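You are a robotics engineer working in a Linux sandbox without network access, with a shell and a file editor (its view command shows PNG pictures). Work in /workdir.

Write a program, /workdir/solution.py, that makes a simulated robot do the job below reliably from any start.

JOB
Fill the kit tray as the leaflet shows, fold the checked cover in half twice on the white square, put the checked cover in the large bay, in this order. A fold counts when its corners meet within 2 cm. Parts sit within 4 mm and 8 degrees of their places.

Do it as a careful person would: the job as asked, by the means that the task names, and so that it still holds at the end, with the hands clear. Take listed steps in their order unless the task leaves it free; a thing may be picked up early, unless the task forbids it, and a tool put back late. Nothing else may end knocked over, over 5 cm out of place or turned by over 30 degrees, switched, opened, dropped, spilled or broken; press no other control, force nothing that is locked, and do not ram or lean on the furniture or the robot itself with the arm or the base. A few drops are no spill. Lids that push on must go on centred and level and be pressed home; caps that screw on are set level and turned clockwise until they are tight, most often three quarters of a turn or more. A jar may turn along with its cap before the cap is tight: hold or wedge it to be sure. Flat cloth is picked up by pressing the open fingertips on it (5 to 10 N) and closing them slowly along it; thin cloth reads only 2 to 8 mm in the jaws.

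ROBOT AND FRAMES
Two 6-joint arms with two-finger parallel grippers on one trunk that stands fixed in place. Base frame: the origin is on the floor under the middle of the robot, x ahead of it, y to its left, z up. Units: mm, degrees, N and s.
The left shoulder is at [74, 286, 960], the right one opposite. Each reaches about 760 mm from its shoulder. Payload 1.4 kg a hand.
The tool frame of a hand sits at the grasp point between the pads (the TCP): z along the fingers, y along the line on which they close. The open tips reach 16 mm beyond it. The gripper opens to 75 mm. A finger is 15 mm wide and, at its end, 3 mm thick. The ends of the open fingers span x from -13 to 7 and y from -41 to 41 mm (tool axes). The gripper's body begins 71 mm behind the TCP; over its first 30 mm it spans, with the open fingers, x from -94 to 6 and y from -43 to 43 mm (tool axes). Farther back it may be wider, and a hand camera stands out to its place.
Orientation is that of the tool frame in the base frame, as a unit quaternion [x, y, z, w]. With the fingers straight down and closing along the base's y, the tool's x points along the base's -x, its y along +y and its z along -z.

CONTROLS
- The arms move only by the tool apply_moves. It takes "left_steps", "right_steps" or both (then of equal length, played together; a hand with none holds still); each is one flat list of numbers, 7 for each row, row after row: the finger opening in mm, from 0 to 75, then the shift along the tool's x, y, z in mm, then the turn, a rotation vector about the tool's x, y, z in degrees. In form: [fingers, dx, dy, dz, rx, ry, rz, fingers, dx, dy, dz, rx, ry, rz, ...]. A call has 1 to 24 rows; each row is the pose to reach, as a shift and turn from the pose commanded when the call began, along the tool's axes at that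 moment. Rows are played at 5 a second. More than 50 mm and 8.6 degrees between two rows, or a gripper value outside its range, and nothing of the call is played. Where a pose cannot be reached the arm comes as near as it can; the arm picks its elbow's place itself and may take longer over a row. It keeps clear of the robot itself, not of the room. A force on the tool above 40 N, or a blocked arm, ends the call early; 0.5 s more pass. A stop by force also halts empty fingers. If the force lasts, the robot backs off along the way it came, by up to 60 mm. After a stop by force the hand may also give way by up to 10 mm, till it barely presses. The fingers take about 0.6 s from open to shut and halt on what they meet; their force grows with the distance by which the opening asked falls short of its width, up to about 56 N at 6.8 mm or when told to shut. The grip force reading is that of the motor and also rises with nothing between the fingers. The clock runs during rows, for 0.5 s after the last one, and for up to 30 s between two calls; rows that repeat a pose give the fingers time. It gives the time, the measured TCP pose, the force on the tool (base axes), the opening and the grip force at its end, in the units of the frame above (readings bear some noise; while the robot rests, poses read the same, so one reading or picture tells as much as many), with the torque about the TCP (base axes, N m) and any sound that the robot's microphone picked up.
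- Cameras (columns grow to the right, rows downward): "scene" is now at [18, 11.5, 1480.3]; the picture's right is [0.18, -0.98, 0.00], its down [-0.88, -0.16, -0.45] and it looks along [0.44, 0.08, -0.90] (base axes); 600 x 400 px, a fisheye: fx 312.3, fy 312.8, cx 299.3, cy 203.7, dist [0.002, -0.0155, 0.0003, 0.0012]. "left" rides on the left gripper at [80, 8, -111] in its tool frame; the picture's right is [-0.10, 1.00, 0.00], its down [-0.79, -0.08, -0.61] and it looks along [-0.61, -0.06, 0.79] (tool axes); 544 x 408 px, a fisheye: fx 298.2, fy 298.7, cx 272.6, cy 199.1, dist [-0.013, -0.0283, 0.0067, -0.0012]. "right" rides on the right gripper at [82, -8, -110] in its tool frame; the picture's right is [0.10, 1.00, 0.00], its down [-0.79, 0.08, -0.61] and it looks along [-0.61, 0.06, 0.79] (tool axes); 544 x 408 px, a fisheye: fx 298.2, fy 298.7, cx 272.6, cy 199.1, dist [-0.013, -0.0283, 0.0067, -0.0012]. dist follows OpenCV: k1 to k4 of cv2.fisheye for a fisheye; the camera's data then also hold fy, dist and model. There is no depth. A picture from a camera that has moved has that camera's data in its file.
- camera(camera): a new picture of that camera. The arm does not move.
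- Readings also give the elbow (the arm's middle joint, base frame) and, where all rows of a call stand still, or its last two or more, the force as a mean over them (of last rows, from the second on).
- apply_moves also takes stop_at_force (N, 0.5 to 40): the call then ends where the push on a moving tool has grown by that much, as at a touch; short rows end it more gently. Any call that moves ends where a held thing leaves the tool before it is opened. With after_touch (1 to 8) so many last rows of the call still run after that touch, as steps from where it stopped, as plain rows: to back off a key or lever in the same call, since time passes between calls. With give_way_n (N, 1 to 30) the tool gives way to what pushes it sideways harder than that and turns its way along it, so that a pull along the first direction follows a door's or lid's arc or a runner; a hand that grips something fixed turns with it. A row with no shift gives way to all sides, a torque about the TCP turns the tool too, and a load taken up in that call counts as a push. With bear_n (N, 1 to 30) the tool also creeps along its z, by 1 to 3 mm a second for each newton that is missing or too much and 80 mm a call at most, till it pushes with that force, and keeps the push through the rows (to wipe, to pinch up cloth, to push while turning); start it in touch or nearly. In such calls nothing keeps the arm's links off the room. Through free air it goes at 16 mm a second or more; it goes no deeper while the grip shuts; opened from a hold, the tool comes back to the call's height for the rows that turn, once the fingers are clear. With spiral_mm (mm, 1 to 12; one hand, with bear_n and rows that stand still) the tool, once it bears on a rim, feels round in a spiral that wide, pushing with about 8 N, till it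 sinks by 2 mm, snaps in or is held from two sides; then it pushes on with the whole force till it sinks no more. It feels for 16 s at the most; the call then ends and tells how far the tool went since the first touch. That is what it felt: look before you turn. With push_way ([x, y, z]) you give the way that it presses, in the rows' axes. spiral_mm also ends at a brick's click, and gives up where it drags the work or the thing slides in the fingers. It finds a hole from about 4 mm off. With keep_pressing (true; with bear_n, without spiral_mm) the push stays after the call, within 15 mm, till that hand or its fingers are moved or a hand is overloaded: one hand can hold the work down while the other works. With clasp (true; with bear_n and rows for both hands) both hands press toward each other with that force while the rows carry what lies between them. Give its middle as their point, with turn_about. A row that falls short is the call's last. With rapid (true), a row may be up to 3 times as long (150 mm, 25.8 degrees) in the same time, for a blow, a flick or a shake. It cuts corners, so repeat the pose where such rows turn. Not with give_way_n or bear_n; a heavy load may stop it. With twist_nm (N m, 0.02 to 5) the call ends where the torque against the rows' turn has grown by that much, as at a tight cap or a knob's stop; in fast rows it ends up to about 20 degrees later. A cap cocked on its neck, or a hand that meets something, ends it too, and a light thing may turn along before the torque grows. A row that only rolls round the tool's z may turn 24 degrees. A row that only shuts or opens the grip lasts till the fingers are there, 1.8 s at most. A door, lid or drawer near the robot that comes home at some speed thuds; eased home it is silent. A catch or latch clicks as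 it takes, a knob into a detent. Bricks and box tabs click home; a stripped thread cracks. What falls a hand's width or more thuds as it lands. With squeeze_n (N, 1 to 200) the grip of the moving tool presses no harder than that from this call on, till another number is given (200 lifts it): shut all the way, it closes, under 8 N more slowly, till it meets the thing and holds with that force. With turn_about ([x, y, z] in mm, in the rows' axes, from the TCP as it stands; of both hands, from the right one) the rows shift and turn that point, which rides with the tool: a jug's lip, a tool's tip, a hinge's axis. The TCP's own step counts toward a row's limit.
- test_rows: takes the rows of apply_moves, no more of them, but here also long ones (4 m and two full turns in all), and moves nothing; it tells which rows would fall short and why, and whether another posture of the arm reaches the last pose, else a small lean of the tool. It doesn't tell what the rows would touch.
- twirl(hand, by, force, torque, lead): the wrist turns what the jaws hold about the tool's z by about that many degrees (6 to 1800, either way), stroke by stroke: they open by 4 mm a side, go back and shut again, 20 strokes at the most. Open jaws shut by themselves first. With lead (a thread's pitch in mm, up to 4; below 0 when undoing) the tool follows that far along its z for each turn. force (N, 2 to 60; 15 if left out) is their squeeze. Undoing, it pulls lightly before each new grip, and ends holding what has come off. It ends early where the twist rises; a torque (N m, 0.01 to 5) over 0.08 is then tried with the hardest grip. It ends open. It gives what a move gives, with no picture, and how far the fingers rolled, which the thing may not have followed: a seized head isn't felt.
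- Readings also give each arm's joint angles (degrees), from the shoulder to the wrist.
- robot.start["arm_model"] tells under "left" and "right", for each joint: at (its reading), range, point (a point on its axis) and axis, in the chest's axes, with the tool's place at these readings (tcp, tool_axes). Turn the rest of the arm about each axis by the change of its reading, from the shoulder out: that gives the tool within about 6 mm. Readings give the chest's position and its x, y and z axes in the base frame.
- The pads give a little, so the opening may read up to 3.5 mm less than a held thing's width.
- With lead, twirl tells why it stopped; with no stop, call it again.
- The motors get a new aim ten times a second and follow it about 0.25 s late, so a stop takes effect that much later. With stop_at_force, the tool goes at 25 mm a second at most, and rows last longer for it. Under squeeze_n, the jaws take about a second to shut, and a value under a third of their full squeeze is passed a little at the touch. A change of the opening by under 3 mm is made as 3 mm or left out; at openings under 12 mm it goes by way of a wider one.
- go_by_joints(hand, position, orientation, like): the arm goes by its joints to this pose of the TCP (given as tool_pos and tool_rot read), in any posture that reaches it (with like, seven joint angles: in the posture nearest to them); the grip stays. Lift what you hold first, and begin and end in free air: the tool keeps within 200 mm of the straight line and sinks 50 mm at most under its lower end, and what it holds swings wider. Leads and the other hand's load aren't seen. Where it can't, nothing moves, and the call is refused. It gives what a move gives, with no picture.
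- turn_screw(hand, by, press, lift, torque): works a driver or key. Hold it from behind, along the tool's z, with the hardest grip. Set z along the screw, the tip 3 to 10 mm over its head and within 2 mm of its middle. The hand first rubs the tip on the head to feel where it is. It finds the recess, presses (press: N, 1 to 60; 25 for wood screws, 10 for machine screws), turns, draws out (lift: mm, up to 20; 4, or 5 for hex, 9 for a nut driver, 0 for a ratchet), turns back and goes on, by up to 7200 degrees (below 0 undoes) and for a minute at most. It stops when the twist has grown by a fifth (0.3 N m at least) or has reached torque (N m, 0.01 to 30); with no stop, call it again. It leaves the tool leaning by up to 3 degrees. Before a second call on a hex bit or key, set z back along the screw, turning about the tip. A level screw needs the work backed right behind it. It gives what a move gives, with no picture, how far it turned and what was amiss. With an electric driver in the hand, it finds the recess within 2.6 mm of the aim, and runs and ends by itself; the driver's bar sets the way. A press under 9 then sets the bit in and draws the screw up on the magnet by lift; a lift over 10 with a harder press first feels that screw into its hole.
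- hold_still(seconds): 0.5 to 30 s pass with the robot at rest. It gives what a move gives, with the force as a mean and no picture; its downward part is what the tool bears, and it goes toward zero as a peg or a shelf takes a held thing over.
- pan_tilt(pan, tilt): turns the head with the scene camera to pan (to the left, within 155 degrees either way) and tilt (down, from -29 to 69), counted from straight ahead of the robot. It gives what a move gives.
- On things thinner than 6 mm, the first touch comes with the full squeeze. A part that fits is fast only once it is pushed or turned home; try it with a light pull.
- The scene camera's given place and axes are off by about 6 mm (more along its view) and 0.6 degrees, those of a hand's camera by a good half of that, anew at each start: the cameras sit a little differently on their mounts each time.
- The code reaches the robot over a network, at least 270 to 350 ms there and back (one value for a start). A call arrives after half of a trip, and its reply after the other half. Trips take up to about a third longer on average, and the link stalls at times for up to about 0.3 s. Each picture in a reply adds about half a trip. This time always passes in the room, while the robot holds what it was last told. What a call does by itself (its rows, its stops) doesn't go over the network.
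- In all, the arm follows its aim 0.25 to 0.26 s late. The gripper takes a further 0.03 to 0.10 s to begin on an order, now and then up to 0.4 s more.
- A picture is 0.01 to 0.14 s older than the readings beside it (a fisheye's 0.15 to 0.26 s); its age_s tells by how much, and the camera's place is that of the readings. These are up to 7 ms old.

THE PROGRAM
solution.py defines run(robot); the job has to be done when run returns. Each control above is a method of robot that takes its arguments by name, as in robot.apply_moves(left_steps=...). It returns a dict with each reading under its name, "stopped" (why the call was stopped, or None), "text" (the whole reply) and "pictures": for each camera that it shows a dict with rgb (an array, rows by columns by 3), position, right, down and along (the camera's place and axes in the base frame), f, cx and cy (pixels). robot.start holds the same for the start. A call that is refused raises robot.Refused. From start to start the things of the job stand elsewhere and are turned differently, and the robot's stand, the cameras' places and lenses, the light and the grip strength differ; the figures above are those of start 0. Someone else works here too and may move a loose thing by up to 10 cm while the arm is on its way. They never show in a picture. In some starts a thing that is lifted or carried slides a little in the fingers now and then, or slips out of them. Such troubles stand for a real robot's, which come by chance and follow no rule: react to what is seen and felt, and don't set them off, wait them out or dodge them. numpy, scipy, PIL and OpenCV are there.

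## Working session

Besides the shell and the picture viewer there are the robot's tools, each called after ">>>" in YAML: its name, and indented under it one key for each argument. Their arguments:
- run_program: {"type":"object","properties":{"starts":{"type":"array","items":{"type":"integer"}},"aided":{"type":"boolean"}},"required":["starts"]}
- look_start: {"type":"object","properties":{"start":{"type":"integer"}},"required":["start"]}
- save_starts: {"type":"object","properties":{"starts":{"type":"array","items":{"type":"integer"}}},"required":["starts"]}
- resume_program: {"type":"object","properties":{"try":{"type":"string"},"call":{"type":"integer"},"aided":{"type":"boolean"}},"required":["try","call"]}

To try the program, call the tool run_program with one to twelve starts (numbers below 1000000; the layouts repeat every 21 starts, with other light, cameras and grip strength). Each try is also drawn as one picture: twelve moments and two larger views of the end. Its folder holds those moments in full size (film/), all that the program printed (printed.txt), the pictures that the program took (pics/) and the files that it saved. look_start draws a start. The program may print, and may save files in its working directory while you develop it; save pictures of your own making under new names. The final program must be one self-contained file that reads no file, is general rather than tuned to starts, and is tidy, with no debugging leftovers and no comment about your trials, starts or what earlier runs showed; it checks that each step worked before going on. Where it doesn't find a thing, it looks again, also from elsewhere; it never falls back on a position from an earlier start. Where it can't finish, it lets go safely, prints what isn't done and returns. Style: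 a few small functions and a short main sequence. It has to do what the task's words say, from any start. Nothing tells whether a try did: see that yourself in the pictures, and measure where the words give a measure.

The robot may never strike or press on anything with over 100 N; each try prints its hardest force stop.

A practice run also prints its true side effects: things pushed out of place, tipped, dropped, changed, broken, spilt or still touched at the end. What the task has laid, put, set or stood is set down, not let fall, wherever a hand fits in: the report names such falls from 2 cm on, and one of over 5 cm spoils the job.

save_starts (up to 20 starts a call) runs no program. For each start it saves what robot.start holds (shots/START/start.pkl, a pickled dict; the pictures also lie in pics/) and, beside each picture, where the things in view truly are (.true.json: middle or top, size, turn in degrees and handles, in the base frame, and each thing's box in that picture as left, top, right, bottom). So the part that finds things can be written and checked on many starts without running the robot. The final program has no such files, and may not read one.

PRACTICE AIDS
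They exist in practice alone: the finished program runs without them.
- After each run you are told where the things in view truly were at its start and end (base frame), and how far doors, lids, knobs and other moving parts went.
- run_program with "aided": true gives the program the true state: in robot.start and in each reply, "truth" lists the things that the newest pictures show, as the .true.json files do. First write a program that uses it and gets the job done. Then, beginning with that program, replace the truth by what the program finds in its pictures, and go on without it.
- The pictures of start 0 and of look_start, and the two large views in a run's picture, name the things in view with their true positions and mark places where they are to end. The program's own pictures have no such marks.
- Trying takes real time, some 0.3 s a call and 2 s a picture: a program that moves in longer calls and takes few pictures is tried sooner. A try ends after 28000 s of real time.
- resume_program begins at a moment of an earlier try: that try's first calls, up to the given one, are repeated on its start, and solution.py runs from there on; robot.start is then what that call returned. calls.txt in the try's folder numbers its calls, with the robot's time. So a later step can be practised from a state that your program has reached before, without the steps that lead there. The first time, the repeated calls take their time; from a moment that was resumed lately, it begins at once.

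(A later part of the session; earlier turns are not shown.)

```bash
cd /workdir; cat src/c_parts.py src/g_kit.py
```

```text
# ---------------------------------------------------------------- finding the parts

def tinted(view, hue, width, least):
    """How much each pixel has this hue, and at least this strength of it; the table's red sets the white balance."""
    table = table_red(view)
    red, blue = view.red - np.median(view.red[table]) + 0.39, view.blue - np.median(view.blue[table]) - 0.055
    off = wrap(np.degrees(np.arctan2(blue, red)) - hue) / width
    return (np.exp(-off ** 4) * np.clip((np.hypot(red, blue) - least) / 0.12, 0, 1) * (view.light > 35)).astype(np.float32)


def ring(radius, height, degrees):
    return [(radius * np.cos(a), radius * np.sin(a), height) for a in np.radians(degrees)]


def toward(view, feet, ups):
    """Axes for parts that stand on feet: z along ups, x toward the camera."""
    across = unit(np.cross(ups, view.p - feet))
    return np.stack(np.broadcast_arrays(np.cross(across, ups), across, ups), -1)


class Band:
    """A stretch of one colour on a part. mix weighs red, green and blue so that it is lighter than all around it."""

    def __init__(self, tint, mix, profile, topped=True):
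        self.tint, self.mix, self.topped = tint, np.array(mix, np.float32), topped
        self.surface = np.array([ring(radius, height, range(0, 360, 5)) for height, radius in profile]).reshape(-1, 3)
        (low, wide), (high, narrow) = profile[0], profile[-1]
        levels = [(z, np.interp(z, *np.transpose(profile))) for z in np.linspace(low + 2.5, high - 2.5, 4)]
        self.side = [point for z, radius in levels for point in ring(radius, z, (-55, 0, 55))]
        self.outside = [point for z, radius in levels for point in ring(radius + 4, z, (-90, 90))]
        self.outside += ring(wide + 2, low - 2, (-40, -15, 15, 40))

    def outline(self, view, foot, axes):
        """The band's edges, in the part's own axes."""
        hull = self.surface[cv2.convexHull(view.project(self.surface @ axes.T + foot).astype(np.float32),
                                           returnPoints=False)[:, 0]]
        edges = np.concatenate([straight(a, b, unit((a + b) / 2 - hull.mean(0)), 3.0)[::1 + (norm(b - a) < 6)]
                                for a, b in zip(hull, np.roll(hull, -1, 0))])
        if self.topped:
            return edges
        high, radius = self.surface[-1, 2], norm(self.surface[-1, :2])
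        near = circle((0, 0, high), radius, n=72)[np.r_[-14:15]]
        near[:, 2] = near[:, 0] + 0.2 * UP
        return np.concatenate([edges[edges[:, 0, 2] < high - 2], near])


class Part:
    """A round part. It belongs at seat in the tray, where it is guided from the height entry down."""

    def __init__(self, name, radius, height, seat, entry, grip, bands, labelled=False):
        self.name, self.radius, self.height, self.entry, self.grip, self.bands = name, radius, height, entry, grip, bands
        self.seat = np.array([*seat, FLOOR])
        self.labelled, self.foot, self.up, self.lettering, self.seated = labelled, None, UP, None, False

    def post(self):
        top = self.foot + self.height * self.up
        return *self.foot[:2], *top[:2], self.radius, max(self.foot[2], top[2]) - TABLE + self.radius * norm(self.up[:2])

    def shape(self, foot, up):
        """Points round the part's foot and top."""
        side = unit(np.cross(up, [0.3, 0.1, 0.01]))
        rims = [ring(self.radius + 1, height, range(0, 360, 30)) for height in (0, self.height)]
        return np.reshape(rims, (-1, 3)) @ np.array([side, np.cross(up, side), up]) + foot

    def match(self, view, feet, ups=UP, usable=1.0):
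        """How well the part's colours fit the picture, from 0 to 1, if it stands on each of feet."""
        axes = toward(view, feet, ups).swapaxes(-1, -2)

        def share(likeness, points):
            return sample(blur(likeness * usable, 0.6), view.project(feet[:, None] + np.array(points) @ axes)).mean(1)
        bands = [(band, tinted(view, *band.tint)) for band in self.bands if band.tint]
        sides = np.mean([share(likeness, band.side) - share(likeness, band.outside) for band, likeness in bands], 0)
        top = share(np.maximum(bands[0][1], white(view)), ring(0.6 * self.radius, self.height - 2, range(30, 360, 60)))
        beyond = share(bands[0][1], ring(self.radius + 4, self.height + 3, (140, 180, 220)))
        return sides * (0.5 + 0.5 * top - 0.3 * beyond)

    def fit(self, view, foot, up, ways, spans=(7, 5, 3, 2, 2)):
        """Fit the part's edges. ways holds shifts and turns as big as they may be. Gives foot, up and the count that fit."""
        axes = toward(view, foot, up)
        outlines = [band.outline(view, foot, axes) for band in self.bands]
        shades = [(view.soft @ band.mix / 100, len(outline)) for band, outline in zip(self.bands, outlines)]
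        edges, ways = (np.concatenate(outlines) - self.grip * UP) @ axes.T, np.array(ways, float)

        def model(x):
            return view.own(edges @ turn(x @ ways[:, 3:]).T + foot + self.grip * up + x @ ways[:, :3])
        x, good, _ = fit_outline(view, shades, model, np.ones(len(ways)), spans, view.clear)
        leant = turn(x @ ways[:, 3:]) @ up
        return foot + x @ ways[:, :3] + self.grip * (up - leant), leant, good.sum()


def covered(view, points):
    """The pixels behind the convex shape that the points span."""
    hull = cv2.convexHull(view.project(points).astype(np.int32))
    return cv2.fillConvexPoly(np.zeros(view.light.shape, np.uint8), hull, 1) > 0


def patch(middle, reach, step):
    """A level grid of points round middle."""
    offsets = np.arange(-reach, reach + 0.01, step)
    return middle + np.stack(np.meshgrid(offsets, offsets, [0], indexing='ij'), -1).reshape(-1, 3)


def read_label(view, top):
    """The heading along which the lettering on the tin's lid runs."""
    rows, columns = np.mgrid[-24:25, -68:69] / 4
    green = np.log(view.rgb[..., 1] + 10)

    def label(degrees):
        return sample(green, view.project(top + np.stack([columns, -rows, 0 * rows], -1) @ about(2, degrees).T))
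    word = cv2.putText(np.zeros((32, 122), np.float32), 'BUTTONS', (0, 26), cv2.FONT_HERSHEY_SIMPLEX, 1, 1, 3)
    word = blur(cv2.resize(word, (112, 24)), 1.5)
    axis = max(range(180), key=lambda degrees: label(degrees).mean())
    return min((axis, axis - 180), key=lambda d: cv2.matchTemplate(label(d)[6:-6], word, cv2.TM_CCOEFF_NORMED).min())


def spool(name, hue, mix, radius, height, seat):
    return Part(name, radius, height, seat, PEG_TOP, height - 14,
                [Band((hue, 22, 0.1), mix, [(2.5, radius - 1), (height - 4.5, radius - 1)], topped=False),
                 Band(None, mix, [(height - 0.01, radius - 2.3), (height, radius - 2.3)])])


def kit():
    """The parts, in the order of the leaflet's steps."""
    dome = [(27, 22.9), (31, 23.3), (35, 22.3), (38.7, 20), (42.5, 15), (44.5, 8)]
    return [spool('pink spool', 30, (0.5, -2, 1.5), 17, 56, PEGS[0]),
            spool('teal spool', 172, (-1.5, 0.75, 0.75), 17, 56, PEGS[1]),
            Part('needle tube', 11.3, 58, CUPS[0][0], CUP_TOP, 42,
                 [Band((235, 25, 0.15), (-1, 1.3, -0.3), [(0, 11.15), (56, 11.15), (57.5, 9.7)])]),
            spool('braid reel', 276, (0.1, 0.9, -1), 25, 40, PEGS[2]),
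            Part('pincushion', 24, 45, CUPS[1][0], CUP_TOP, 24,
                 [Band((-7, 22, 0.48), (0.1, -0.8, 0.1), dome),
                  Band((303, 20, 0.15), (-0.6, 2, -1.4), [(0, 24), (26, 24), (27, 23)], topped=False)]),
            Part('button tin', 22, 40, CUPS[2][0], CUP_TOP, 28,
                 [Band((64, 20, 0.15), (-0.3, -0.7, 1), [(29, 22), (39, 22), (40, 21)])], labelled=True)]


# ---------------------------------------------------------------- planning the way of a part

PAD = np.array([-1.5, 0.0, 7.0])  # where the axis of a held part crosses the pads
TILTS, YAWS = np.r_[0:48:4, 48:58:2], np.arange(-180, 180, 10)
HOVER = 60.0


def grasp_pose(part, foot, r):
    return foot + part.grip * UP - r @ PAD, r


def grasp_costs(arm, part, foot, yaws, gap, tilts=TILTS):
    """How awkward it is to hold the part on foot, by tilt and yaw; endless where the arm cannot."""
    p, r = grasp_pose(part, foot, facing(yaws, tilts[:, None]))
    low, high = arm.angles(p, r), arm.angles(p + HOVER * UP, r)
    costs = (low[..., 4] / 40) ** 2 + (low[..., 5] / 90) ** 2 + (42 / low[..., 2]) ** 4 + ((tilts[:, None] - 12) / 25) ** 2
    costs[~(in_range(low, 4) & in_range(high, 2))] = np.inf
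    for k in zip(*np.nonzero(costs < np.inf)):
        room = arm.room(low[k], 2 * part.radius + gap, part)
        costs[k] += 12 / (room + 2) if room > -0.5 and arm.reaches(low[k]) else np.inf
    return costs


def stopovers(bench, part):
    """Free spots on the table from which the tray is within easy reach, the handiest first."""
    feet = patch(part.foot, 360, 20)
    bare = sample(table_red(bench.view).astype(np.float32), bench.view.project(feet[:, None] + ring(40, 0, range(0, 360, 30))))
    others = [other.foot for other in bench.parts if other.foot is not None and other is not part]
    feet = feet[(bare.min(1) > 0.5) & (cdist(feet, others).min(1) > 90) & (norm(feet - part.foot) > 70)]
    out = np.min([norm((feet - arm.base)[:, :2]) for arm in bench.arms], 0)
    return feet[np.argsort(abs(out - 420) + 0.15 * norm(feet - part.foot))]


def plan_transfer(bench, part):
    """The arm, its hand's turn at the part and at the goal, and that goal: the seat if it can be, else a stopover."""
    spin = 0.0 if part.lettering is None else wrap(bench.tray[2] - 90 - part.lettering)
    picks = {arm: grasp_costs(arm, part, part.foot, YAWS, 20) for arm in bench.arms}
    astray = abs(wrap(YAWS - YAWS[:, None])) * (part.lettering is not None)

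    def best(foot, penalty, gap):
        plans = [(np.inf,)]
        for arm, pick in picks.items():
            usable = pick.min(1) < np.inf
            if usable.any():
                place = grasp_costs(arm, part, foot, YAWS + spin, gap, TILTS[usable])
                costs = pick[usable, :, None] + place[:, None] + penalty
                tilt, here, there = np.unravel_index(costs.argmin(), costs.shape)
                tilt = TILTS[usable][tilt]
                plans.append((costs.min(), arm, facing(YAWS[here], tilt), facing(YAWS[there] + spin, tilt)))
        return min(plans, key=lambda plan: plan[0])
    cost, *direct = best(bench.seat(part) + 4 * UP, 1000 * astray, 8)
    NOTE('plan', None, part=part, cost=cost, plan=direct)
    if cost > 12:
        for foot in stopovers(bench, part)[:40]:
            price, *plan = best(foot, astray / 12, 14)
            if price < np.inf:
                return *plan, foot
    if cost > 1000:
        raise Trouble(f'the {part.name} is out of reach')
    return *direct, None


# ---------------------------------------------------------------- moving a part

class Hold:
    """A part in a hand. foot and up are in the tool's axes."""

    def __init__(self, arm, part):
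        self.arm, self.part = arm, part
        p, r = arm.pose()
        foot, up = (part.foot - p) @ r, unit(part.up @ r * [1, 0, 1])
        self.foot, self.up, _ = self.fit(arm.look(), foot * [1, 0, 1], up, [0.5, 0.7, 0.3, 0.3, 0.3, 0], (4, 3, 2, 2))
        part.foot = None

    def fit(self, view, foot, up, spread, spans):
        p, r = self.arm.pose()
        foot, up, count = self.part.fit(view, p + r @ foot, r @ up, np.diag(spread) @ np.kron(np.eye(2), r.T), spans)
        return (foot - p) @ r, up @ r, count

    def measure(self):
        """Look whether the part has slid in the hand. Gives the view; raises Trouble if the part is gone."""
        arm, part = self.arm, self.part
        if arm.width < 2 * part.radius - 9:
            arm.load = arm.load[:0]
            raise Trouble(f'the {part.name} is not in the hand')
        view, (p, r) = arm.look(), arm.pose()
        slips = np.array(list(product(range(-12, 13, 3), range(-30, 10, 3), range(-40, 41, 8))))
        ups = about(1, slips[:, 2]) @ self.up
        feet = self.foot + part.grip * (self.up - ups) + slips[:, :1] * np.cross([0, 1, 0], self.up) + slips[:, 1:2] * self.up
        k = (part.match(view, p + feet @ r.T, ups @ r.T) - norm(slips / [40, 80, 120])).argmax()
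        guesses = [(self.foot - slide * self.up, self.up) for slide in (0, 5, 10, 15, 20, -6)] + [(feet[k], ups[k])]
        kept = self.fit(view, self.foot, self.up, [0.02] * 6, (2,))[2]
        slid = max((self.fit(view, *guess, [2, 0.5, 4, 0.3, 1.5, 0], (7, 5, 3, 2, 2)) for guess in guesses),
                   key=lambda fit: fit[2] - 100 * norm(fit[1] - self.up))
        NOTE('held', arm, hold=self, view=view, slid=slid, score=0, kept=kept)
        if slid[2] > 1.15 * kept + 12:
            self.foot, self.up, _ = slid
        arm.load = np.pad(part.shape(self.foot, self.up), ((0, 0), (0, 1)))
        return view

    def pose(self, foot, r, up=UP):
        """The tool's pose, turned about like r, that stands the part on foot."""
        axis = np.cross(r @ self.up, up)
        r = turn(unit(axis) * np.degrees(np.arctan2(norm(axis), up @ r @ self.up))) @ r
        return foot - r @ self.foot, r

    def where(self):
        p, r = self.arm.pose()
        return p + r @ self.foot, r @ self.up

    def lift(self):
        """Raise the part to the height at which it is carried."""
        (p, r), height = self.arm.pose(), self.where()[0][2] - TABLE
        rises = [rise for rise in (2, 5, 10, 18, 30, 45, HOVER) if height + rise < HOVER + 12]
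        if rises:
            trace(self.arm, [(p + rise * UP, r) for rise in rises], rest=3)

    def release(self):
        """Open the fingers a little and draw them up."""
        arm, part, (p, r) = self.arm, self.part, self.arm.pose()
        part.foot, part.up, part.lettering = *self.where(), None
        arm.load = arm.load[:0]
        wide = 2 * part.radius + 8
        arm.follow([arm.q] * 4, wide, learn=False)
        arm.follow([leaning(arm, p + height * UP, r) for height in (2, 6, 12, 20, 30, 45, HOVER)], rest=3, learn=False)


def spot_by_hand(arm, part, reach):
    """Look for the part within reach of its place."""
    view, bench = arm.look(), arm.bench
    NOTE('look', arm, part=part, view=view)
    if not bench.spot(view, part, patch(part.foot, reach, 4)):
        raise Trouble(f'the {part.name} is not where it was')
    return view


def approach(arm, part, r):
    """Bring the open hand over the part. False if what it sees there calls for a new plan."""
    expected, known, opening = part.foot, part.lettering is not None, min(75.0, 2 * part.radius + 20)
    arm.travel(arm.angles(*grasp_pose(part, part.foot + HOVER * UP - r[:, 2] * [80, 80, 0], r)), opening=opening, rest=3)
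    view = spot_by_hand(arm, part, 120)
    if part.labelled and not known:
        part.lettering = read_label(view, part.foot + part.height * UP)
        return False
    return norm(part.foot - expected) < 15


def take(arm, part, r):
    """Come down round the part by sight, grip it and lift it."""
    arm.move(*grasp_pose(part, part.foot + 55 * UP, r), 12, rest=0, learn=False)
    arm.move(*grasp_pose(part, part.foot + 30 * UP, r), 8, rest=3)
    arm.steer(PAD, part.foot + (part.grip + 30) * UP, 1.5)
    for _ in range(4):
        p, r = arm.pose()
        arm.shift((part.foot + part.grip * UP - p - r @ PAD) * UP, 4)
        arm.steer(PAD, part.foot + part.grip * UP, 1.0)
        spot_by_hand(arm, part, 12)
        p, r = arm.pose()
        if norm(part.foot + part.grip * UP - p - r @ PAD) < 2.5:
            break
    play({arm: [solve(*arm.sent)] * 6}, {arm: 0.0}, squeeze_n=25)
    hold = Hold(arm, part)
    hold.lift()
    hold.measure()
    return hold


def see_seat(arm, part, view, shape):
    """The part's seat and the tray's up, as the hand's camera sees them past the shape."""
    bench, usable = arm.bench, unhidden(view)
    for hidden in [shape] + [other.shape(other.foot, other.up) for other in bench.parts if other.foot is not None]:
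        if view.own(hidden)[:, 2].min() > 20:
            usable &= ~covered(view, hidden)
    p, r, share, count = fit_tray(view, view.own(at(bench.tray)), view.r.T @ about(2, bench.tray[2]),
                                  (8, 6, 4, 3, 2, 2), usable, 5.0, 0.7)
    NOTE('tray', arm, share=share, count=count, off=view.p + view.r @ (p + r @ part.seat) - bench.seat(part), up=view.r @ r[:, 2])
    if share < 0.5 or count < 40:
        raise TrayMoved('the tray is not where it was')
    return view.p + view.r @ (p + r @ part.seat), view.r @ r[:, 2]


def insert(hold, r):
    """Bring the part over its seat by sight and lower it there. True if it went home."""
    arm, part = hold.arm, hold.part
    depth = part.entry - FLOOR

    def sight():
        view = hold.measure()
        seat, up = see_seat(arm, part, view, part.shape(*hold.where()))
        NOTE('off', arm, off=hold.where()[0] - seat, lean=hold.where()[1] - up)
        return seat, up, hold.where()[0] - seat
    arm.travel(leaning(arm, *hold.pose(arm.bench.seat(part) + 70 * UP, r)), rest=3)
    seat, up, off = sight()
    arm.move(*hold.pose(seat + (depth + 10) * up, r, up), 7, rest=3)
    for aside in np.outer((0, 0, 1.5, -1.5), np.cross(r[:, 1], UP)):
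        for _ in range(4):
            arm.steer(hold.foot, seat + aside + (depth + 6) * up, 0.4)
            rise = (seat + (depth + 3) * up - hold.where()[0])[2]
            if abs(rise) > 1.5:
                arm.shift(rise * up)
                arm.steer(hold.foot, seat + aside + (depth + 3) * up, 0.4)
            seat, up, off = sight()
            if norm((off - aside)[:2]) < 0.7:
                break
        arm.shift((1 - off[2]) * up)
        seat, up, off = sight()
        if off[2] < depth / 2:
            return True
    return False


def set_down(hold, foot, r):
    arm = hold.arm
    hold.lift()
    arm.travel(leaning(arm, *hold.pose(foot + HOVER * UP, r)), rest=3)
    hold.measure()
    arm.move(*hold.pose(foot + 10 * UP, r), 8, rest=3)
    arm.shift((foot - 2 * UP - hold.where()[0]) * UP)


def check_seat(arm, part):
    """Look whether the part, just let go, stands in its seat."""
    view = arm.look()
    seat, up = see_seat(arm, part, view, part.shape(part.foot, part.up))
    score = part.match(view, patch(seat, 3, 1.5)).max()
    foot, _, count = part.fit(view, seat, up, np.diag([1, 1, 6, 0.5, 0.5, 0])[:5])
    if part.labelled:
        part.lettering = read_label(view, foot + part.height * up)
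    askew = part.labelled and abs(wrap(arm.bench.tray[2] - 90 - part.lettering)) > 5
    NOTE('check', arm, view=view, part=part, score=score, off=foot - seat, count=count, seat=seat)
    part.seated = score > 0.2 and norm(foot - seat) < 5 and not askew


def transfer(bench, part):
    """Take the part to its seat, or a step toward it."""
    for _ in range(4):
        arm, here, there, stopover = plan_transfer(bench, part)
        for other in bench.arms:
            if other is not arm:
                other.park()
        if approach(arm, part, here):
            break
    else:
        return
    origin = part.foot
    hold = take(arm, part, here)
    try:
        home = stopover is None and insert(hold, there)
    except TrayMoved:
        home = False
    if not home:
        set_down(hold, *((origin, here) if stopover is None else (stopover, there)))
    hold.release()
    NOTE('released', arm, part=part, home=home)
    if home:
        check_seat(arm, part)


def search(bench, part):
    """Look for a part that the head does not see, with the hands' cameras."""
    for arm, yaw in product(bench.arms[::-1], (0, 35, -35)):
        q = arm.angles(arm.base + about(2, yaw) @ [330, 0, 20], facing(yaw, 15))
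        arm.travel(q, rest=3)
        found = bench.spot(arm.look(), part, bench.ground())
        arm.park()
        if found:
            return
    raise Trouble(f'the {part.name} is not in sight')
```

```bash
cd /workdir; cat src/a_geometry.py src/b_vision.py src/c_cover.py
```

```text
"""Fill the kit tray, fold the checked cover twice and lay it in the large bay."""
from functools import lru_cache
from itertools import product

import cv2
import numpy as np
from scipy import ndimage
from scipy.optimize import least_squares
from scipy.spatial.distance import cdist
from scipy.spatial.transform import Rotation

TABLE = 740.0
UP = np.array([0.0, 0.0, 1.0])


class Trouble(Exception):
    """A step did not work out."""


class TrayMoved(Trouble):
    """The tray is not where it was."""


# ---------------------------------------------------------------- geometry

def turn(vector):
    return Rotation.from_rotvec(vector, degrees=True).as_matrix()


def turn_of(matrix):
    return Rotation.from_matrix(matrix).as_rotvec(degrees=True)


def about(axis, degrees):
    c, s = np.cos(np.radians(degrees)), np.sin(np.radians(degrees))
    i, j = (axis + 1) % 3, (axis + 2) % 3
    m = np.zeros(np.shape(c) + (3, 3))
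    m[..., axis, axis], m[..., i, i], m[..., i, j], m[..., j, i], m[..., j, j] = 1, c, -s, s, c
    return m


def dot(a, b):
    return (a * b).sum(-1)


def norm(v):
    return np.linalg.norm(v, axis=-1)


def unit(v):
    return v / (norm(v)[..., None] + 1e-12)


def heading(v):
    return np.degrees(np.arctan2(v[..., 1], v[..., 0]))


def wrap(degrees):
    return (degrees + 180) % 360 - 180


def at(xy, height=0.0):
    """The point that lies so high over the table at xy."""
    return np.array([xy[0], xy[1], TABLE + height])


DOWN = np.diag([-1.0, 1.0, -1.0])


def facing(yaw, tilt=0.0):
    """Fingers down, jaws level, the hand's camera looking toward yaw and the tips leaning that way by tilt."""
    return about(2, yaw) @ about(1, -tilt) @ DOWN


# ---------------------------------------------------------------- kinematics

SHOULDER = {'left': np.array([60.0, 300.0, 960.0]), 'right': np.array([60.0, -300.0, 960.0])}
WRIST = np.array([44.0, 0.0, 166.3])
UPPER_ARM, FOREARM = 264.0, np.array([245.0, 0.0, 60.0])
LOWEST = np.array([-115.0, -60.0, 20.0, -85.0, -85.0, -114.0])
HIGHEST = np.array([115.0, 114.0, 165.0, 85.0, 85.0, 114.0])


def links(q):
    """Elbow, wrist and TCP from the shoulder, and the tool's axes, at the joint angles q (or at many such)."""
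    yaw, lift, bend, pitch, side, roll = np.moveaxis(q, -1, 0)
    r = about(2, yaw)
    elbow = 20 * r[..., 0] + (r @ about(1, lift))[..., 2] * UPPER_ARM
    wrist = elbow + r @ about(1, lift + bend - 90) @ FOREARM
    r = r @ about(1, lift + bend + pitch - 180)
    tool = r @ about(0, side) @ about(2, roll) @ DOWN
    return elbow, wrist, wrist - 74 * r[..., 2] + tool @ WRIST, tool


def solve(p, r):
    """The joint angles that put the TCP at p from the shoulder; a straight arm where it is too far."""
    w = p - r @ WRIST
    yaw = heading(w)
    m = about(2, -yaw) @ r @ DOWN
    pitch, side, roll = np.degrees([np.arctan2(m[..., 0, 2], m[..., 2, 2]), -np.arcsin(np.clip(m[..., 1, 2], -1, 1)),
                                    np.arctan2(m[..., 1, 0], m[..., 1, 1])])
    out, up = norm(w[..., :2]) - 20 + 74 * np.sin(np.radians(pitch)), w[..., 2] + 74 * np.cos(np.radians(pitch))
    fore = norm(FOREARM)
    bend = np.arccos(np.clip((out ** 2 + up ** 2 - UPPER_ARM ** 2 - fore ** 2) / (2 * UPPER_ARM * fore), -1, 1))
    lift = np.degrees(np.arctan2(out, up) - np.arctan2(fore * np.sin(bend), UPPER_ARM + fore * np.cos(bend)))
    elbow = np.degrees(bend + np.arctan2(FOREARM[2], FOREARM[0]))
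    return np.stack([yaw, lift, elbow, pitch + 180 - lift - elbow, side, roll], -1)


def in_range(q, margin=0.0):
    return ((q > LOWEST + margin) & (q < HIGHEST - margin)).all(-1)


# ---------------------------------------------------------------- pictures

class View:
    """A fisheye picture and the pose (p, r) of its camera. red and blue are logs of their ratio to green.

    clear marks the pixels that neither the picture's border nor the camera's own gripper spoils."""

    def __init__(self, picture):
        self.rgb = np.asarray(picture['rgb'], np.float32)
        self.p = np.array(picture['position'], float)
        self.r = Rotation.from_matrix(np.array([picture[k] for k in ('right', 'down', 'along')]).T).as_matrix()
        self.focal = np.array([picture['f'], picture['fy']])
        self.centre = np.array([picture['cx'], picture['cy']])
        self.dist = np.array(picture['dist'])
        self.soft = cv2.GaussianBlur(self.rgb, (0, 0), 0.7)
        red, green, blue = np.moveaxis(np.log(self.soft + 6), 2, 0)
        self.red, self.blue, self.light = red - green, blue - green, self.soft.max(2)
        self.clear = np.pad(np.ones(np.subtract(green.shape, 6), bool), 3)

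    def stretch(self, angle):
        s, k = angle * angle, self.dist
        return 1 + s * (k[0] + s * (k[1] + s * (k[2] + s * k[3])))

    def pixels(self, points):
        """Where points in the camera's own axes show."""
        off = np.hypot(points[..., 0], points[..., 1]) + 1e-9
        angle = np.minimum(np.arctan2(off, points[..., 2]), 1.4)
        return points[..., :2] * (angle * self.stretch(angle) / off)[..., None] * self.focal + self.centre

    def own(self, points):
        return (np.asarray(points, float) - self.p) @ self.r

    def project(self, points):
        return self.pixels(self.own(points))

    def rays(self, pixels):
        m = (np.asarray(pixels, float) - self.centre) / self.focal
        angle = off = norm(m) + 1e-9
        for _ in range(6):
            angle = off / self.stretch(angle)
        return np.concatenate([m * (np.sin(angle) / off)[..., None], np.cos(angle)[..., None]], -1) @ self.r.T

    def on_level(self, pixels, height):
        rays = self.rays(pixels)
        return self.p + rays * ((TABLE + height - self.p[2]) / rays[..., 2])[..., None]


def sample(image, pixels):
    """The image at the pixels; zero outside it."""
    flat = pixels.astype(np.float32).reshape(-1, pixels.shape[-2], 2)
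    return cv2.remap(image, flat, None, cv2.INTER_LINEAR).reshape(pixels.shape[:-1] + image.shape[2:])


def blur(image, sigma):
    return cv2.GaussianBlur(image.astype(np.float32), (0, 0), sigma)


def disc(radius):
    return cv2.getStructuringElement(cv2.MORPH_ELLIPSE, (2 * radius + 1, 2 * radius + 1))


def grow(mask, radius):
    return cv2.dilate(mask.astype(np.uint8), disc(radius)) > 0


def shrink(mask, radius):
    return cv2.erode(mask.astype(np.uint8), disc(radius)) > 0


def dark(view):
    """The robot's own dark grey, and the black corners of the picture."""
    rgb = blur(view.rgb, 1.2)
    top = rgb.max(2)
    return grow(shrink(((top - rgb.min(2) < 0.25 * top) & (top < 135)) | (top < 35), 1), 1)


def unhidden(view):
    return view.clear & ~grow(dark(view), 3)


def wood(view):
    return (view.red + view.blue < 0.08) & (view.red - view.blue > 0.33) & (view.red > 0) & (view.light > 50)


def table_red(view):
    return (view.red + view.blue > 0.1) & (view.red > 0.22) & (view.blue < 0.05)


def white(view):
    return (view.soft.min(2) > 0.7 * view.light) & (view.light > 115)


def teal(view):
    return (view.red < -0.28) & (abs(view.blue) < 0.3) & (view.light > 40)


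# An outline is an array of samples: a point, a point farther along the edge and a point on its darker side.

def straight(a, b, outward, spacing=6.0):
    a, b = np.array(a, float), np.array(b, float)
    n = max(2, int(norm(b - a) / spacing))
    points = a + (b - a) * ((np.arange(n) + 0.5) / n)[:, None]
    return np.stack([points, points + 0.2 * unit(b - a), points + 0.2 * np.array(outward)], 1)


def circle(centre, radius, outward=1, n=36):
    a = np.arange(n) * 2 * np.pi / n
    spokes = np.stack([np.cos(a), np.sin(a), 0 * a], 1)
    points = np.array(centre) + radius * spokes
    return np.stack([points, points + 0.2 * np.cross(UP, spokes), points + 0.2 * outward * spokes], 1)


def edge_points(view, shades, outline, span, usable):
    """For each sample, the sharpest fall of its shade within span pixels across it: place, normal, whether found."""
    seen = view.pixels(outline)
    start, along = seen[:, 0], unit(seen[:, 1] - seen[:, 0])
    across = along[:, ::-1] * [-1, 1]
    across *= np.sign((across * (seen[:, 2] - start)).sum(1))[:, None]
    steps = np.arange(-span - 1, span + 1.01, 0.5)
    spots = start[:, None] + across[:, None] * steps[:, None]
    profiles = np.array([sum(sample(shade, spots + k * along[:, None]) for k in (-1, 0, 1)) / 3 for shade, _ in shades])
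    rows = np.arange(len(outline))
    profile = profiles[np.searchsorted(np.cumsum([count for _, count in shades]), rows, 'right'), rows]
    fall = profile[:, :-2] - profile[:, 2:]
    best = fall[:, 1:-1].argmax(1) + 1
    before, peak, after = fall[rows, best - 1], fall[rows, best], fall[rows, best + 1]
    offset = steps[best + 1] + 0.25 * (before - after) / np.minimum(before - 2 * peak + after, -1e-6)
    visible = sample(usable, start[None])[0] > 0.99
    return start + across * offset[:, None], across, visible & (peak >= np.maximum(before, after)) & (peak > 0.02), visible


def fit_outline(view, shades, model, spread, spans, usable):
    """Fit the numbers of model, zero to within spread, to the edges. Gives them and each sample's fit and sight.

    shades holds images, each with the count of samples that show in it."""
    x = np.zeros(len(spread))
    usable = usable.astype(np.float32)
    for span in spans:
        targets, across, found, visible = edge_points(view, shades, model(x), span, usable)

        def misses(y):
            return ((view.pixels(model(y)[:, 0]) - targets) * across).sum(1)
        slopes = np.stack([(misses(x + 0.01 * e) - misses(x)) / 0.01 for e in np.eye(len(x))], 1)
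        for _ in range(4):
            miss = misses(x)
            weights = found / (1 + (miss / (0.25 * span)) ** 2) / span ** 2
            prior = 1 / np.array(spread, float) ** 2
            x = x - np.linalg.solve(slopes.T @ (slopes * weights[:, None]) + np.diag(prior),
                                    slopes.T @ (weights * miss) + prior * x)
    return x, found & (abs(misses(x)) < 0.8), visible


def brightness(view):
    light = view.soft[..., 1] ** 1.5
    return light / (1.5 * blur(light, 12) + 10)


# ---------------------------------------------------------------- the tray

TRAY_HALF = np.array([100.0, 163.0])
WALL_TOP, CUP_TOP, PEG_TOP, FLOOR = 26.0, 19.0, 36.0, 5.0
WALLS = [((-98, -161), (-98, 161)), ((98, -161), (98, 161)), ((-98, -161), (98, -161)), ((-98, 161), (98, 161)),
         ((-98, 31), (98, 31))]
CUPS = [((0, 66), 13.8), ((-64, 66), 27.1), ((-64, 128), 24.95)]
PEGS = [(64, 128), (64, 66), (0, 128)]
BAY = np.array([0.0, -65.0, 0.0])


def tray_outline(half=2.0):
    """Both edges of the light tops of the walls and cups, about the tray's middle on the table."""
    parts = []
    for a, b in WALLS:
        a, b = np.array([*a, WALL_TOP]), np.array([*b, WALL_TOP])
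        along = unit(b - a)
        for side in (np.cross(UP, along), -np.cross(UP, along)):
            parts.append(straight(a + 4 * along + half * side, b - 4 * along + half * side, side))
    for centre, radius in CUPS:
        parts += [circle([*centre, CUP_TOP], radius + s * half, s) for s in (1, -1)]
    return np.concatenate(parts)


TRAY_EDGES, TRAY_RIDGES = tray_outline(), tray_outline(0.0)[::3, 0]


def fit_tray(view, p, r, spans, usable, shift=30.0, lean=8.0):
    """Refine the tray's pose (p, r) in the camera's axes. Also gives the share and count of the edges that fit."""
    def model(x):
        return TRAY_EDGES @ (r @ turn(x[3:])).T + p + x[:3]
    x, good, visible = fit_outline(view, [(brightness(view), np.inf)], model, [shift] * 3 + [lean] * 3, spans, usable)
    return p + x[:3], r @ turn(x[3:]), good.sum() / max(visible.sum(), 1), good.sum()


def ridges(view, width):
    light = np.log(view.soft[..., 1] + 10)
    return np.minimum(cv2.morphologyEx(light, cv2.MORPH_TOPHAT, disc(width)), 0.2) * wood(view)


def search_tray(view, p, r, usable):
    """The tray's pose in a hand camera's axes, where the camera may point some degrees off."""
    ridge = blur(ridges(view, 5) * usable, 2.5)
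    grid = np.arange(-9, 9.1, 0.75)
    guesses = []
    for roll in np.arange(-7.5, 7.6, 1.5):
        spins = turn([(a, b, roll) for a in grid for b in grid])
        scores = sample(ridge, view.pixels((TRAY_RIDGES @ r.T + p) @ spins.transpose(0, 2, 1))).sum(1)
        guesses += [(scores[i], spins[i]) for i in np.argsort(-scores)[:1]]
    guesses.sort(key=lambda guess: -guess[0])
    fits = [fit_tray(view, spin @ p, spin @ r, (6, 5, 4, 3, 2, 2), usable) for _, spin in guesses[:3]]
    return max(fits, key=lambda fit: fit[3])


# ---------------------------------------------------------------- the table as the head sees it

SQUARE_HALF = 182.0
LEAFLET = np.array([[-96.0, -210, 0], [-96, 210, 0], [58, 210, 265], [58, -210, 265]])


def placed(points, place):
    """Points of a thing that stands on the table at place = (x, y, yaw)."""
    return points @ about(2, place[2]).T + at(place)


def rectangle(half_x, half_y, height=0.0):
    return np.array([[-half_x, -half_y, height], [-half_x, half_y, height], [half_x, half_y, height],
                     [half_x, -half_y, height]])


def border(corners, spacing=6.0):
    """The outline of a flat, light polygon."""
    middle = corners.mean(0)
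    return np.concatenate([straight(a, b, unit((a + b) / 2 - middle), spacing)
                           for a, b in zip(corners, np.roll(corners, -1, 0))])


def scan(view, terms, low, high, steps):
    """The place (x, y, yaw) from low to high at which the terms (image, points) add up highest, and that sum."""
    low, high, steps = (np.array(a, float) for a in (low, high, steps))
    for _ in range(2):
        xs, ys, yaws = (np.arange(a, b + 1e-6, step) for a, b, step in zip(low, high, steps))
        spots = np.stack(np.meshgrid(xs, ys, [TABLE], indexing='ij'), -1).reshape(-1, 1, 3)
        scores = np.array([sum(sample(image, view.project(spots + points @ about(2, yaw).T)).mean(1)
                               for image, points in terms) for yaw in yaws])
        i, j = np.unravel_index(scores.argmax(), scores.shape)
        best = np.array([*spots[j, 0, :2], yaws[i]])
        reach = steps * (high > low)
        low, high, steps = best - reach, best + reach, steps / 4
    return best, scores.max()


def scan_shape(view, inside, outside, corners, low, high, steps):
    """Find a polygon that has one thing just inside its border and another just outside."""
    rim = border(corners, 45)
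    out = 70 * (rim[:, 2] - rim[:, 0])
    return scan(view, [(blur(inside, 1.5), rim[:, 0] - out), (blur(outside, 1.5), rim[:, 0] + out)], low, high, steps)


def scan_tray(view):
    return scan_shape(view, wood(view), ~wood(view), rectangle(*TRAY_HALF, 20), (180, -480, -24), (640, 160, 24),
                      (12, 12, 6))


def place_tray(view):
    tray, sure = scan_tray(view)
    if sure < 1.1:
        raise Trouble('the tray is not in sight')
    return tray + fit_outline(view, [(brightness(view), np.inf)], lambda x: view.own(placed(TRAY_EDGES[::2], tray + x)),
                              (10, 10, 2), (3, 2, 2, 1.5, 1.5), unhidden(view))[0]


def scan_table(view):
    """The places of the tray, the white square and the leaflet's stand."""
    tray, sure = scan_tray(view)
    square, surer = scan_shape(view, white(view) + 0.6 * grow(teal(view), 2), table_red(view),
                               rectangle(SQUARE_HALF, SQUARE_HALF), (250, -100, -6), (620, 500, 6), (12, 12, 6))
    if min(sure, surer) < 1.2:
        raise Trouble('the tray or the white square is not in sight')
    leaflet, _ = scan_shape(view, white(view), ~white(view), LEAFLET, (square[0] + 200, -250, -6),
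                            (square[0] + 500, 500, 6), (12, 12, 6))
    return tray, square, leaflet


def level_head(view, tray, square):
    """Correct the head camera's pose by the tray's and the square's edges. Gives the correction and both places."""
    edges = border(rectangle(SQUARE_HALF, SQUARE_HALF))

    def model(x):
        points = np.concatenate([placed(TRAY_EDGES[::2], tray + x[6:9]), placed(edges, square + x[9:])])
        return (points - view.p - x[:3]) @ turn(x[3:6]) @ view.r
    usable = ~grow(teal(view), 4) & ~grow(dark(view), 2)
    x, _, _ = fit_outline(view, [(brightness(view), np.inf)], model, [6, 6, 9, .6, .6, .6] + [10, 10, 2] * 2,
                          (3, 2, 2, 1.5, 1.5), usable)
    return x[:6], tray + x[6:9], square + x[9:]


# ---------------------------------------------------------------- the gripper in its own camera

def finger_outline(width):
    tip, knee, root = np.array([[6.7, 2.8, 14.4], [7.0, 7.4, -12.8], [7.0, 20.3, -44.0]])
    inner, heel, back = np.array([[6.7, 0.0, 14.4], [-7.0, 0.1, 14.7], [-45.0, 0.8, -37.0]])
    edges = [(tip, knee, (0, -1, 0), 2.5), (knee, root, (0, -1, 0), 2.2), (inner, heel, (0, 1, 0), 2.5),
             (heel, back, (0, 1, 0), 3.5), (inner, tip, (-1, 0, -1), 0.7)]
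    one = np.concatenate([straight(0.9 * a + 0.1 * b, 0.1 * a + 0.9 * b, side, step) for a, b, side, step in edges])
    one = one + [0, width / 2, 0]
    return np.concatenate([one, one * [1, -1, 1]])


def fit_mount(view, p, r, width):
    """Where the camera, given as (p, r) in the tool's axes, really sits, by the fingers' outline in its picture."""
    edges = finger_outline(width)
    shade = view.light / 150
    grid = np.arange(-12, 12.1, 1.5)
    shifts = np.stack(np.meshgrid(grid, grid, grid), -1).reshape(-1, 1, 3)
    soft, inward = blur(shade, 1.2), 6 * (edges[:, 2] - edges[:, 0])
    contrast = sum(s * sample(soft, view.pixels((edges[:, 0] - s * inward - p - shifts) @ r)) for s in (1, -1))
    p = p + shifts[np.minimum(contrast, 0.4).mean(1).argmax(), 0]
    x, good, _ = fit_outline(view, [(shade, np.inf)], lambda x: (edges - p - x[:3]) @ turn(x[3:]) @ r,
                             [3] * 3 + [0.2] * 3, (3, 2, 2, 2), np.ones(shade.shape))
    return p + x[:3], good.mean()


# ---------------------------------------------------------------- finding the cover

def from_above(view, image, middle, half, step, height=2.0):
    """The image as it would show straight from above on a level round middle, and the places of its pixels."""
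    offsets = np.arange(-half, half + 0.1, step)
    grid = at(middle, height) + np.stack(np.meshgrid(offsets, offsets, [0], indexing='ij'), -1)[:, :, 0]
    return sample(image.astype(np.float32), view.project(grid)), grid


class Cover:
    """The cover as it lies near middle: its outline, four corners (anticlockwise), sides and how well it fills them."""

    def __init__(self, view, middle):
        shade, grid = from_above(view, -view.red * (abs(view.blue) < 0.35), middle, 400, 1.5)
        mask = shrink(grow(shade > 0.19, 16), 16)
        contours = cv2.findContours(mask.astype(np.uint8), cv2.RETR_EXTERNAL, cv2.CHAIN_APPROX_NONE)[0]
        if not contours or max(map(cv2.contourArea, contours)) < 3000:
            raise Trouble('the cover is not in sight')
        columns, rows = max(contours, key=cv2.contourArea)[:, 0].T
        self.view, self.outline = view, grid[rows, columns] - 2 * UP
        flat = self.outline[:, :2].astype(np.float32)
        box = np.array([at(xy) for xy in cv2.boxPoints(cv2.minAreaRect(flat))])
        self.middle = box.mean(0)
        box = np.array(sorted(box, key=lambda corner: heading(corner - self.middle)))
        self.sides = np.sort(norm(box[:2] - box[1:3]))
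        self.filled = cv2.contourArea(flat) / self.sides.prod()
        self.corners = np.array([self.corner(box[k], box[k - 1], box[k - 3]) for k in range(4)])

    def corner(self, near, before, after):
        """Where the edges meet that run from near the one point toward the other two."""
        axes = unit(np.array([before, after]) - near)
        own = (self.outline - near) @ axes.T
        lines = []
        for along, across in (own.T, own.T[::-1]):
            edge = (along > across + 10) & (along < 75) & (across < 35)
            lines.append(np.polyfit(along[edge], across[edge], 1) if edge.sum() > 8 else (0, 0))
        (a, b), (c, d) = lines
        return near + np.linalg.solve([[-a, 1], [1, -c]], [b, d]) @ axes

    def folds(self):
        """How often the cover lies neatly folded; None if it lies otherwise."""
        for count, sides in enumerate(((303, 303), (152, 303), (154, 154))):
            if (abs(self.sides - sides) < 25).all() and self.filled > 0.8:
                return count
        return None

    def crossing(self, point, way):
        """Where a line from a point within the cover leaves it."""
        offsets = self.outline - point
        edge = (abs(offsets @ np.cross(UP, way)) < 12) & (offsets @ way > 0)
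        return point + way * np.median(offsets[edge] @ way)

    def offset(self, view, spot):
        """How far from their place a hand's view shows the checks round spot."""
        def checks(view, half):
            shade = from_above(view, view.red, spot, half, 1.0)[0]
            clear = shrink(from_above(view, view.clear, spot, half, 1.0)[0] > 0.9, 3)
            fine, broad = (blur(shade * clear, sigma) / (blur(clear, sigma) + 1e-6) for sigma in (1.5, 9))
            return (fine - broad) * clear
        scores = cv2.matchTemplate(checks(self.view, 84), checks(view, 70), cv2.TM_CCORR)
        return np.append(14.0 - np.array(np.unravel_index(scores.argmax(), scores.shape)), 0)

    def moved(self, view):
        """Whether cloth shows now just outside the outline."""
        outside = self.outline + 16 * unit(self.outline - self.middle) + 2 * UP
        return (sample(view.red, view.project(outside[None])) < -0.19).mean() > 0.08
```

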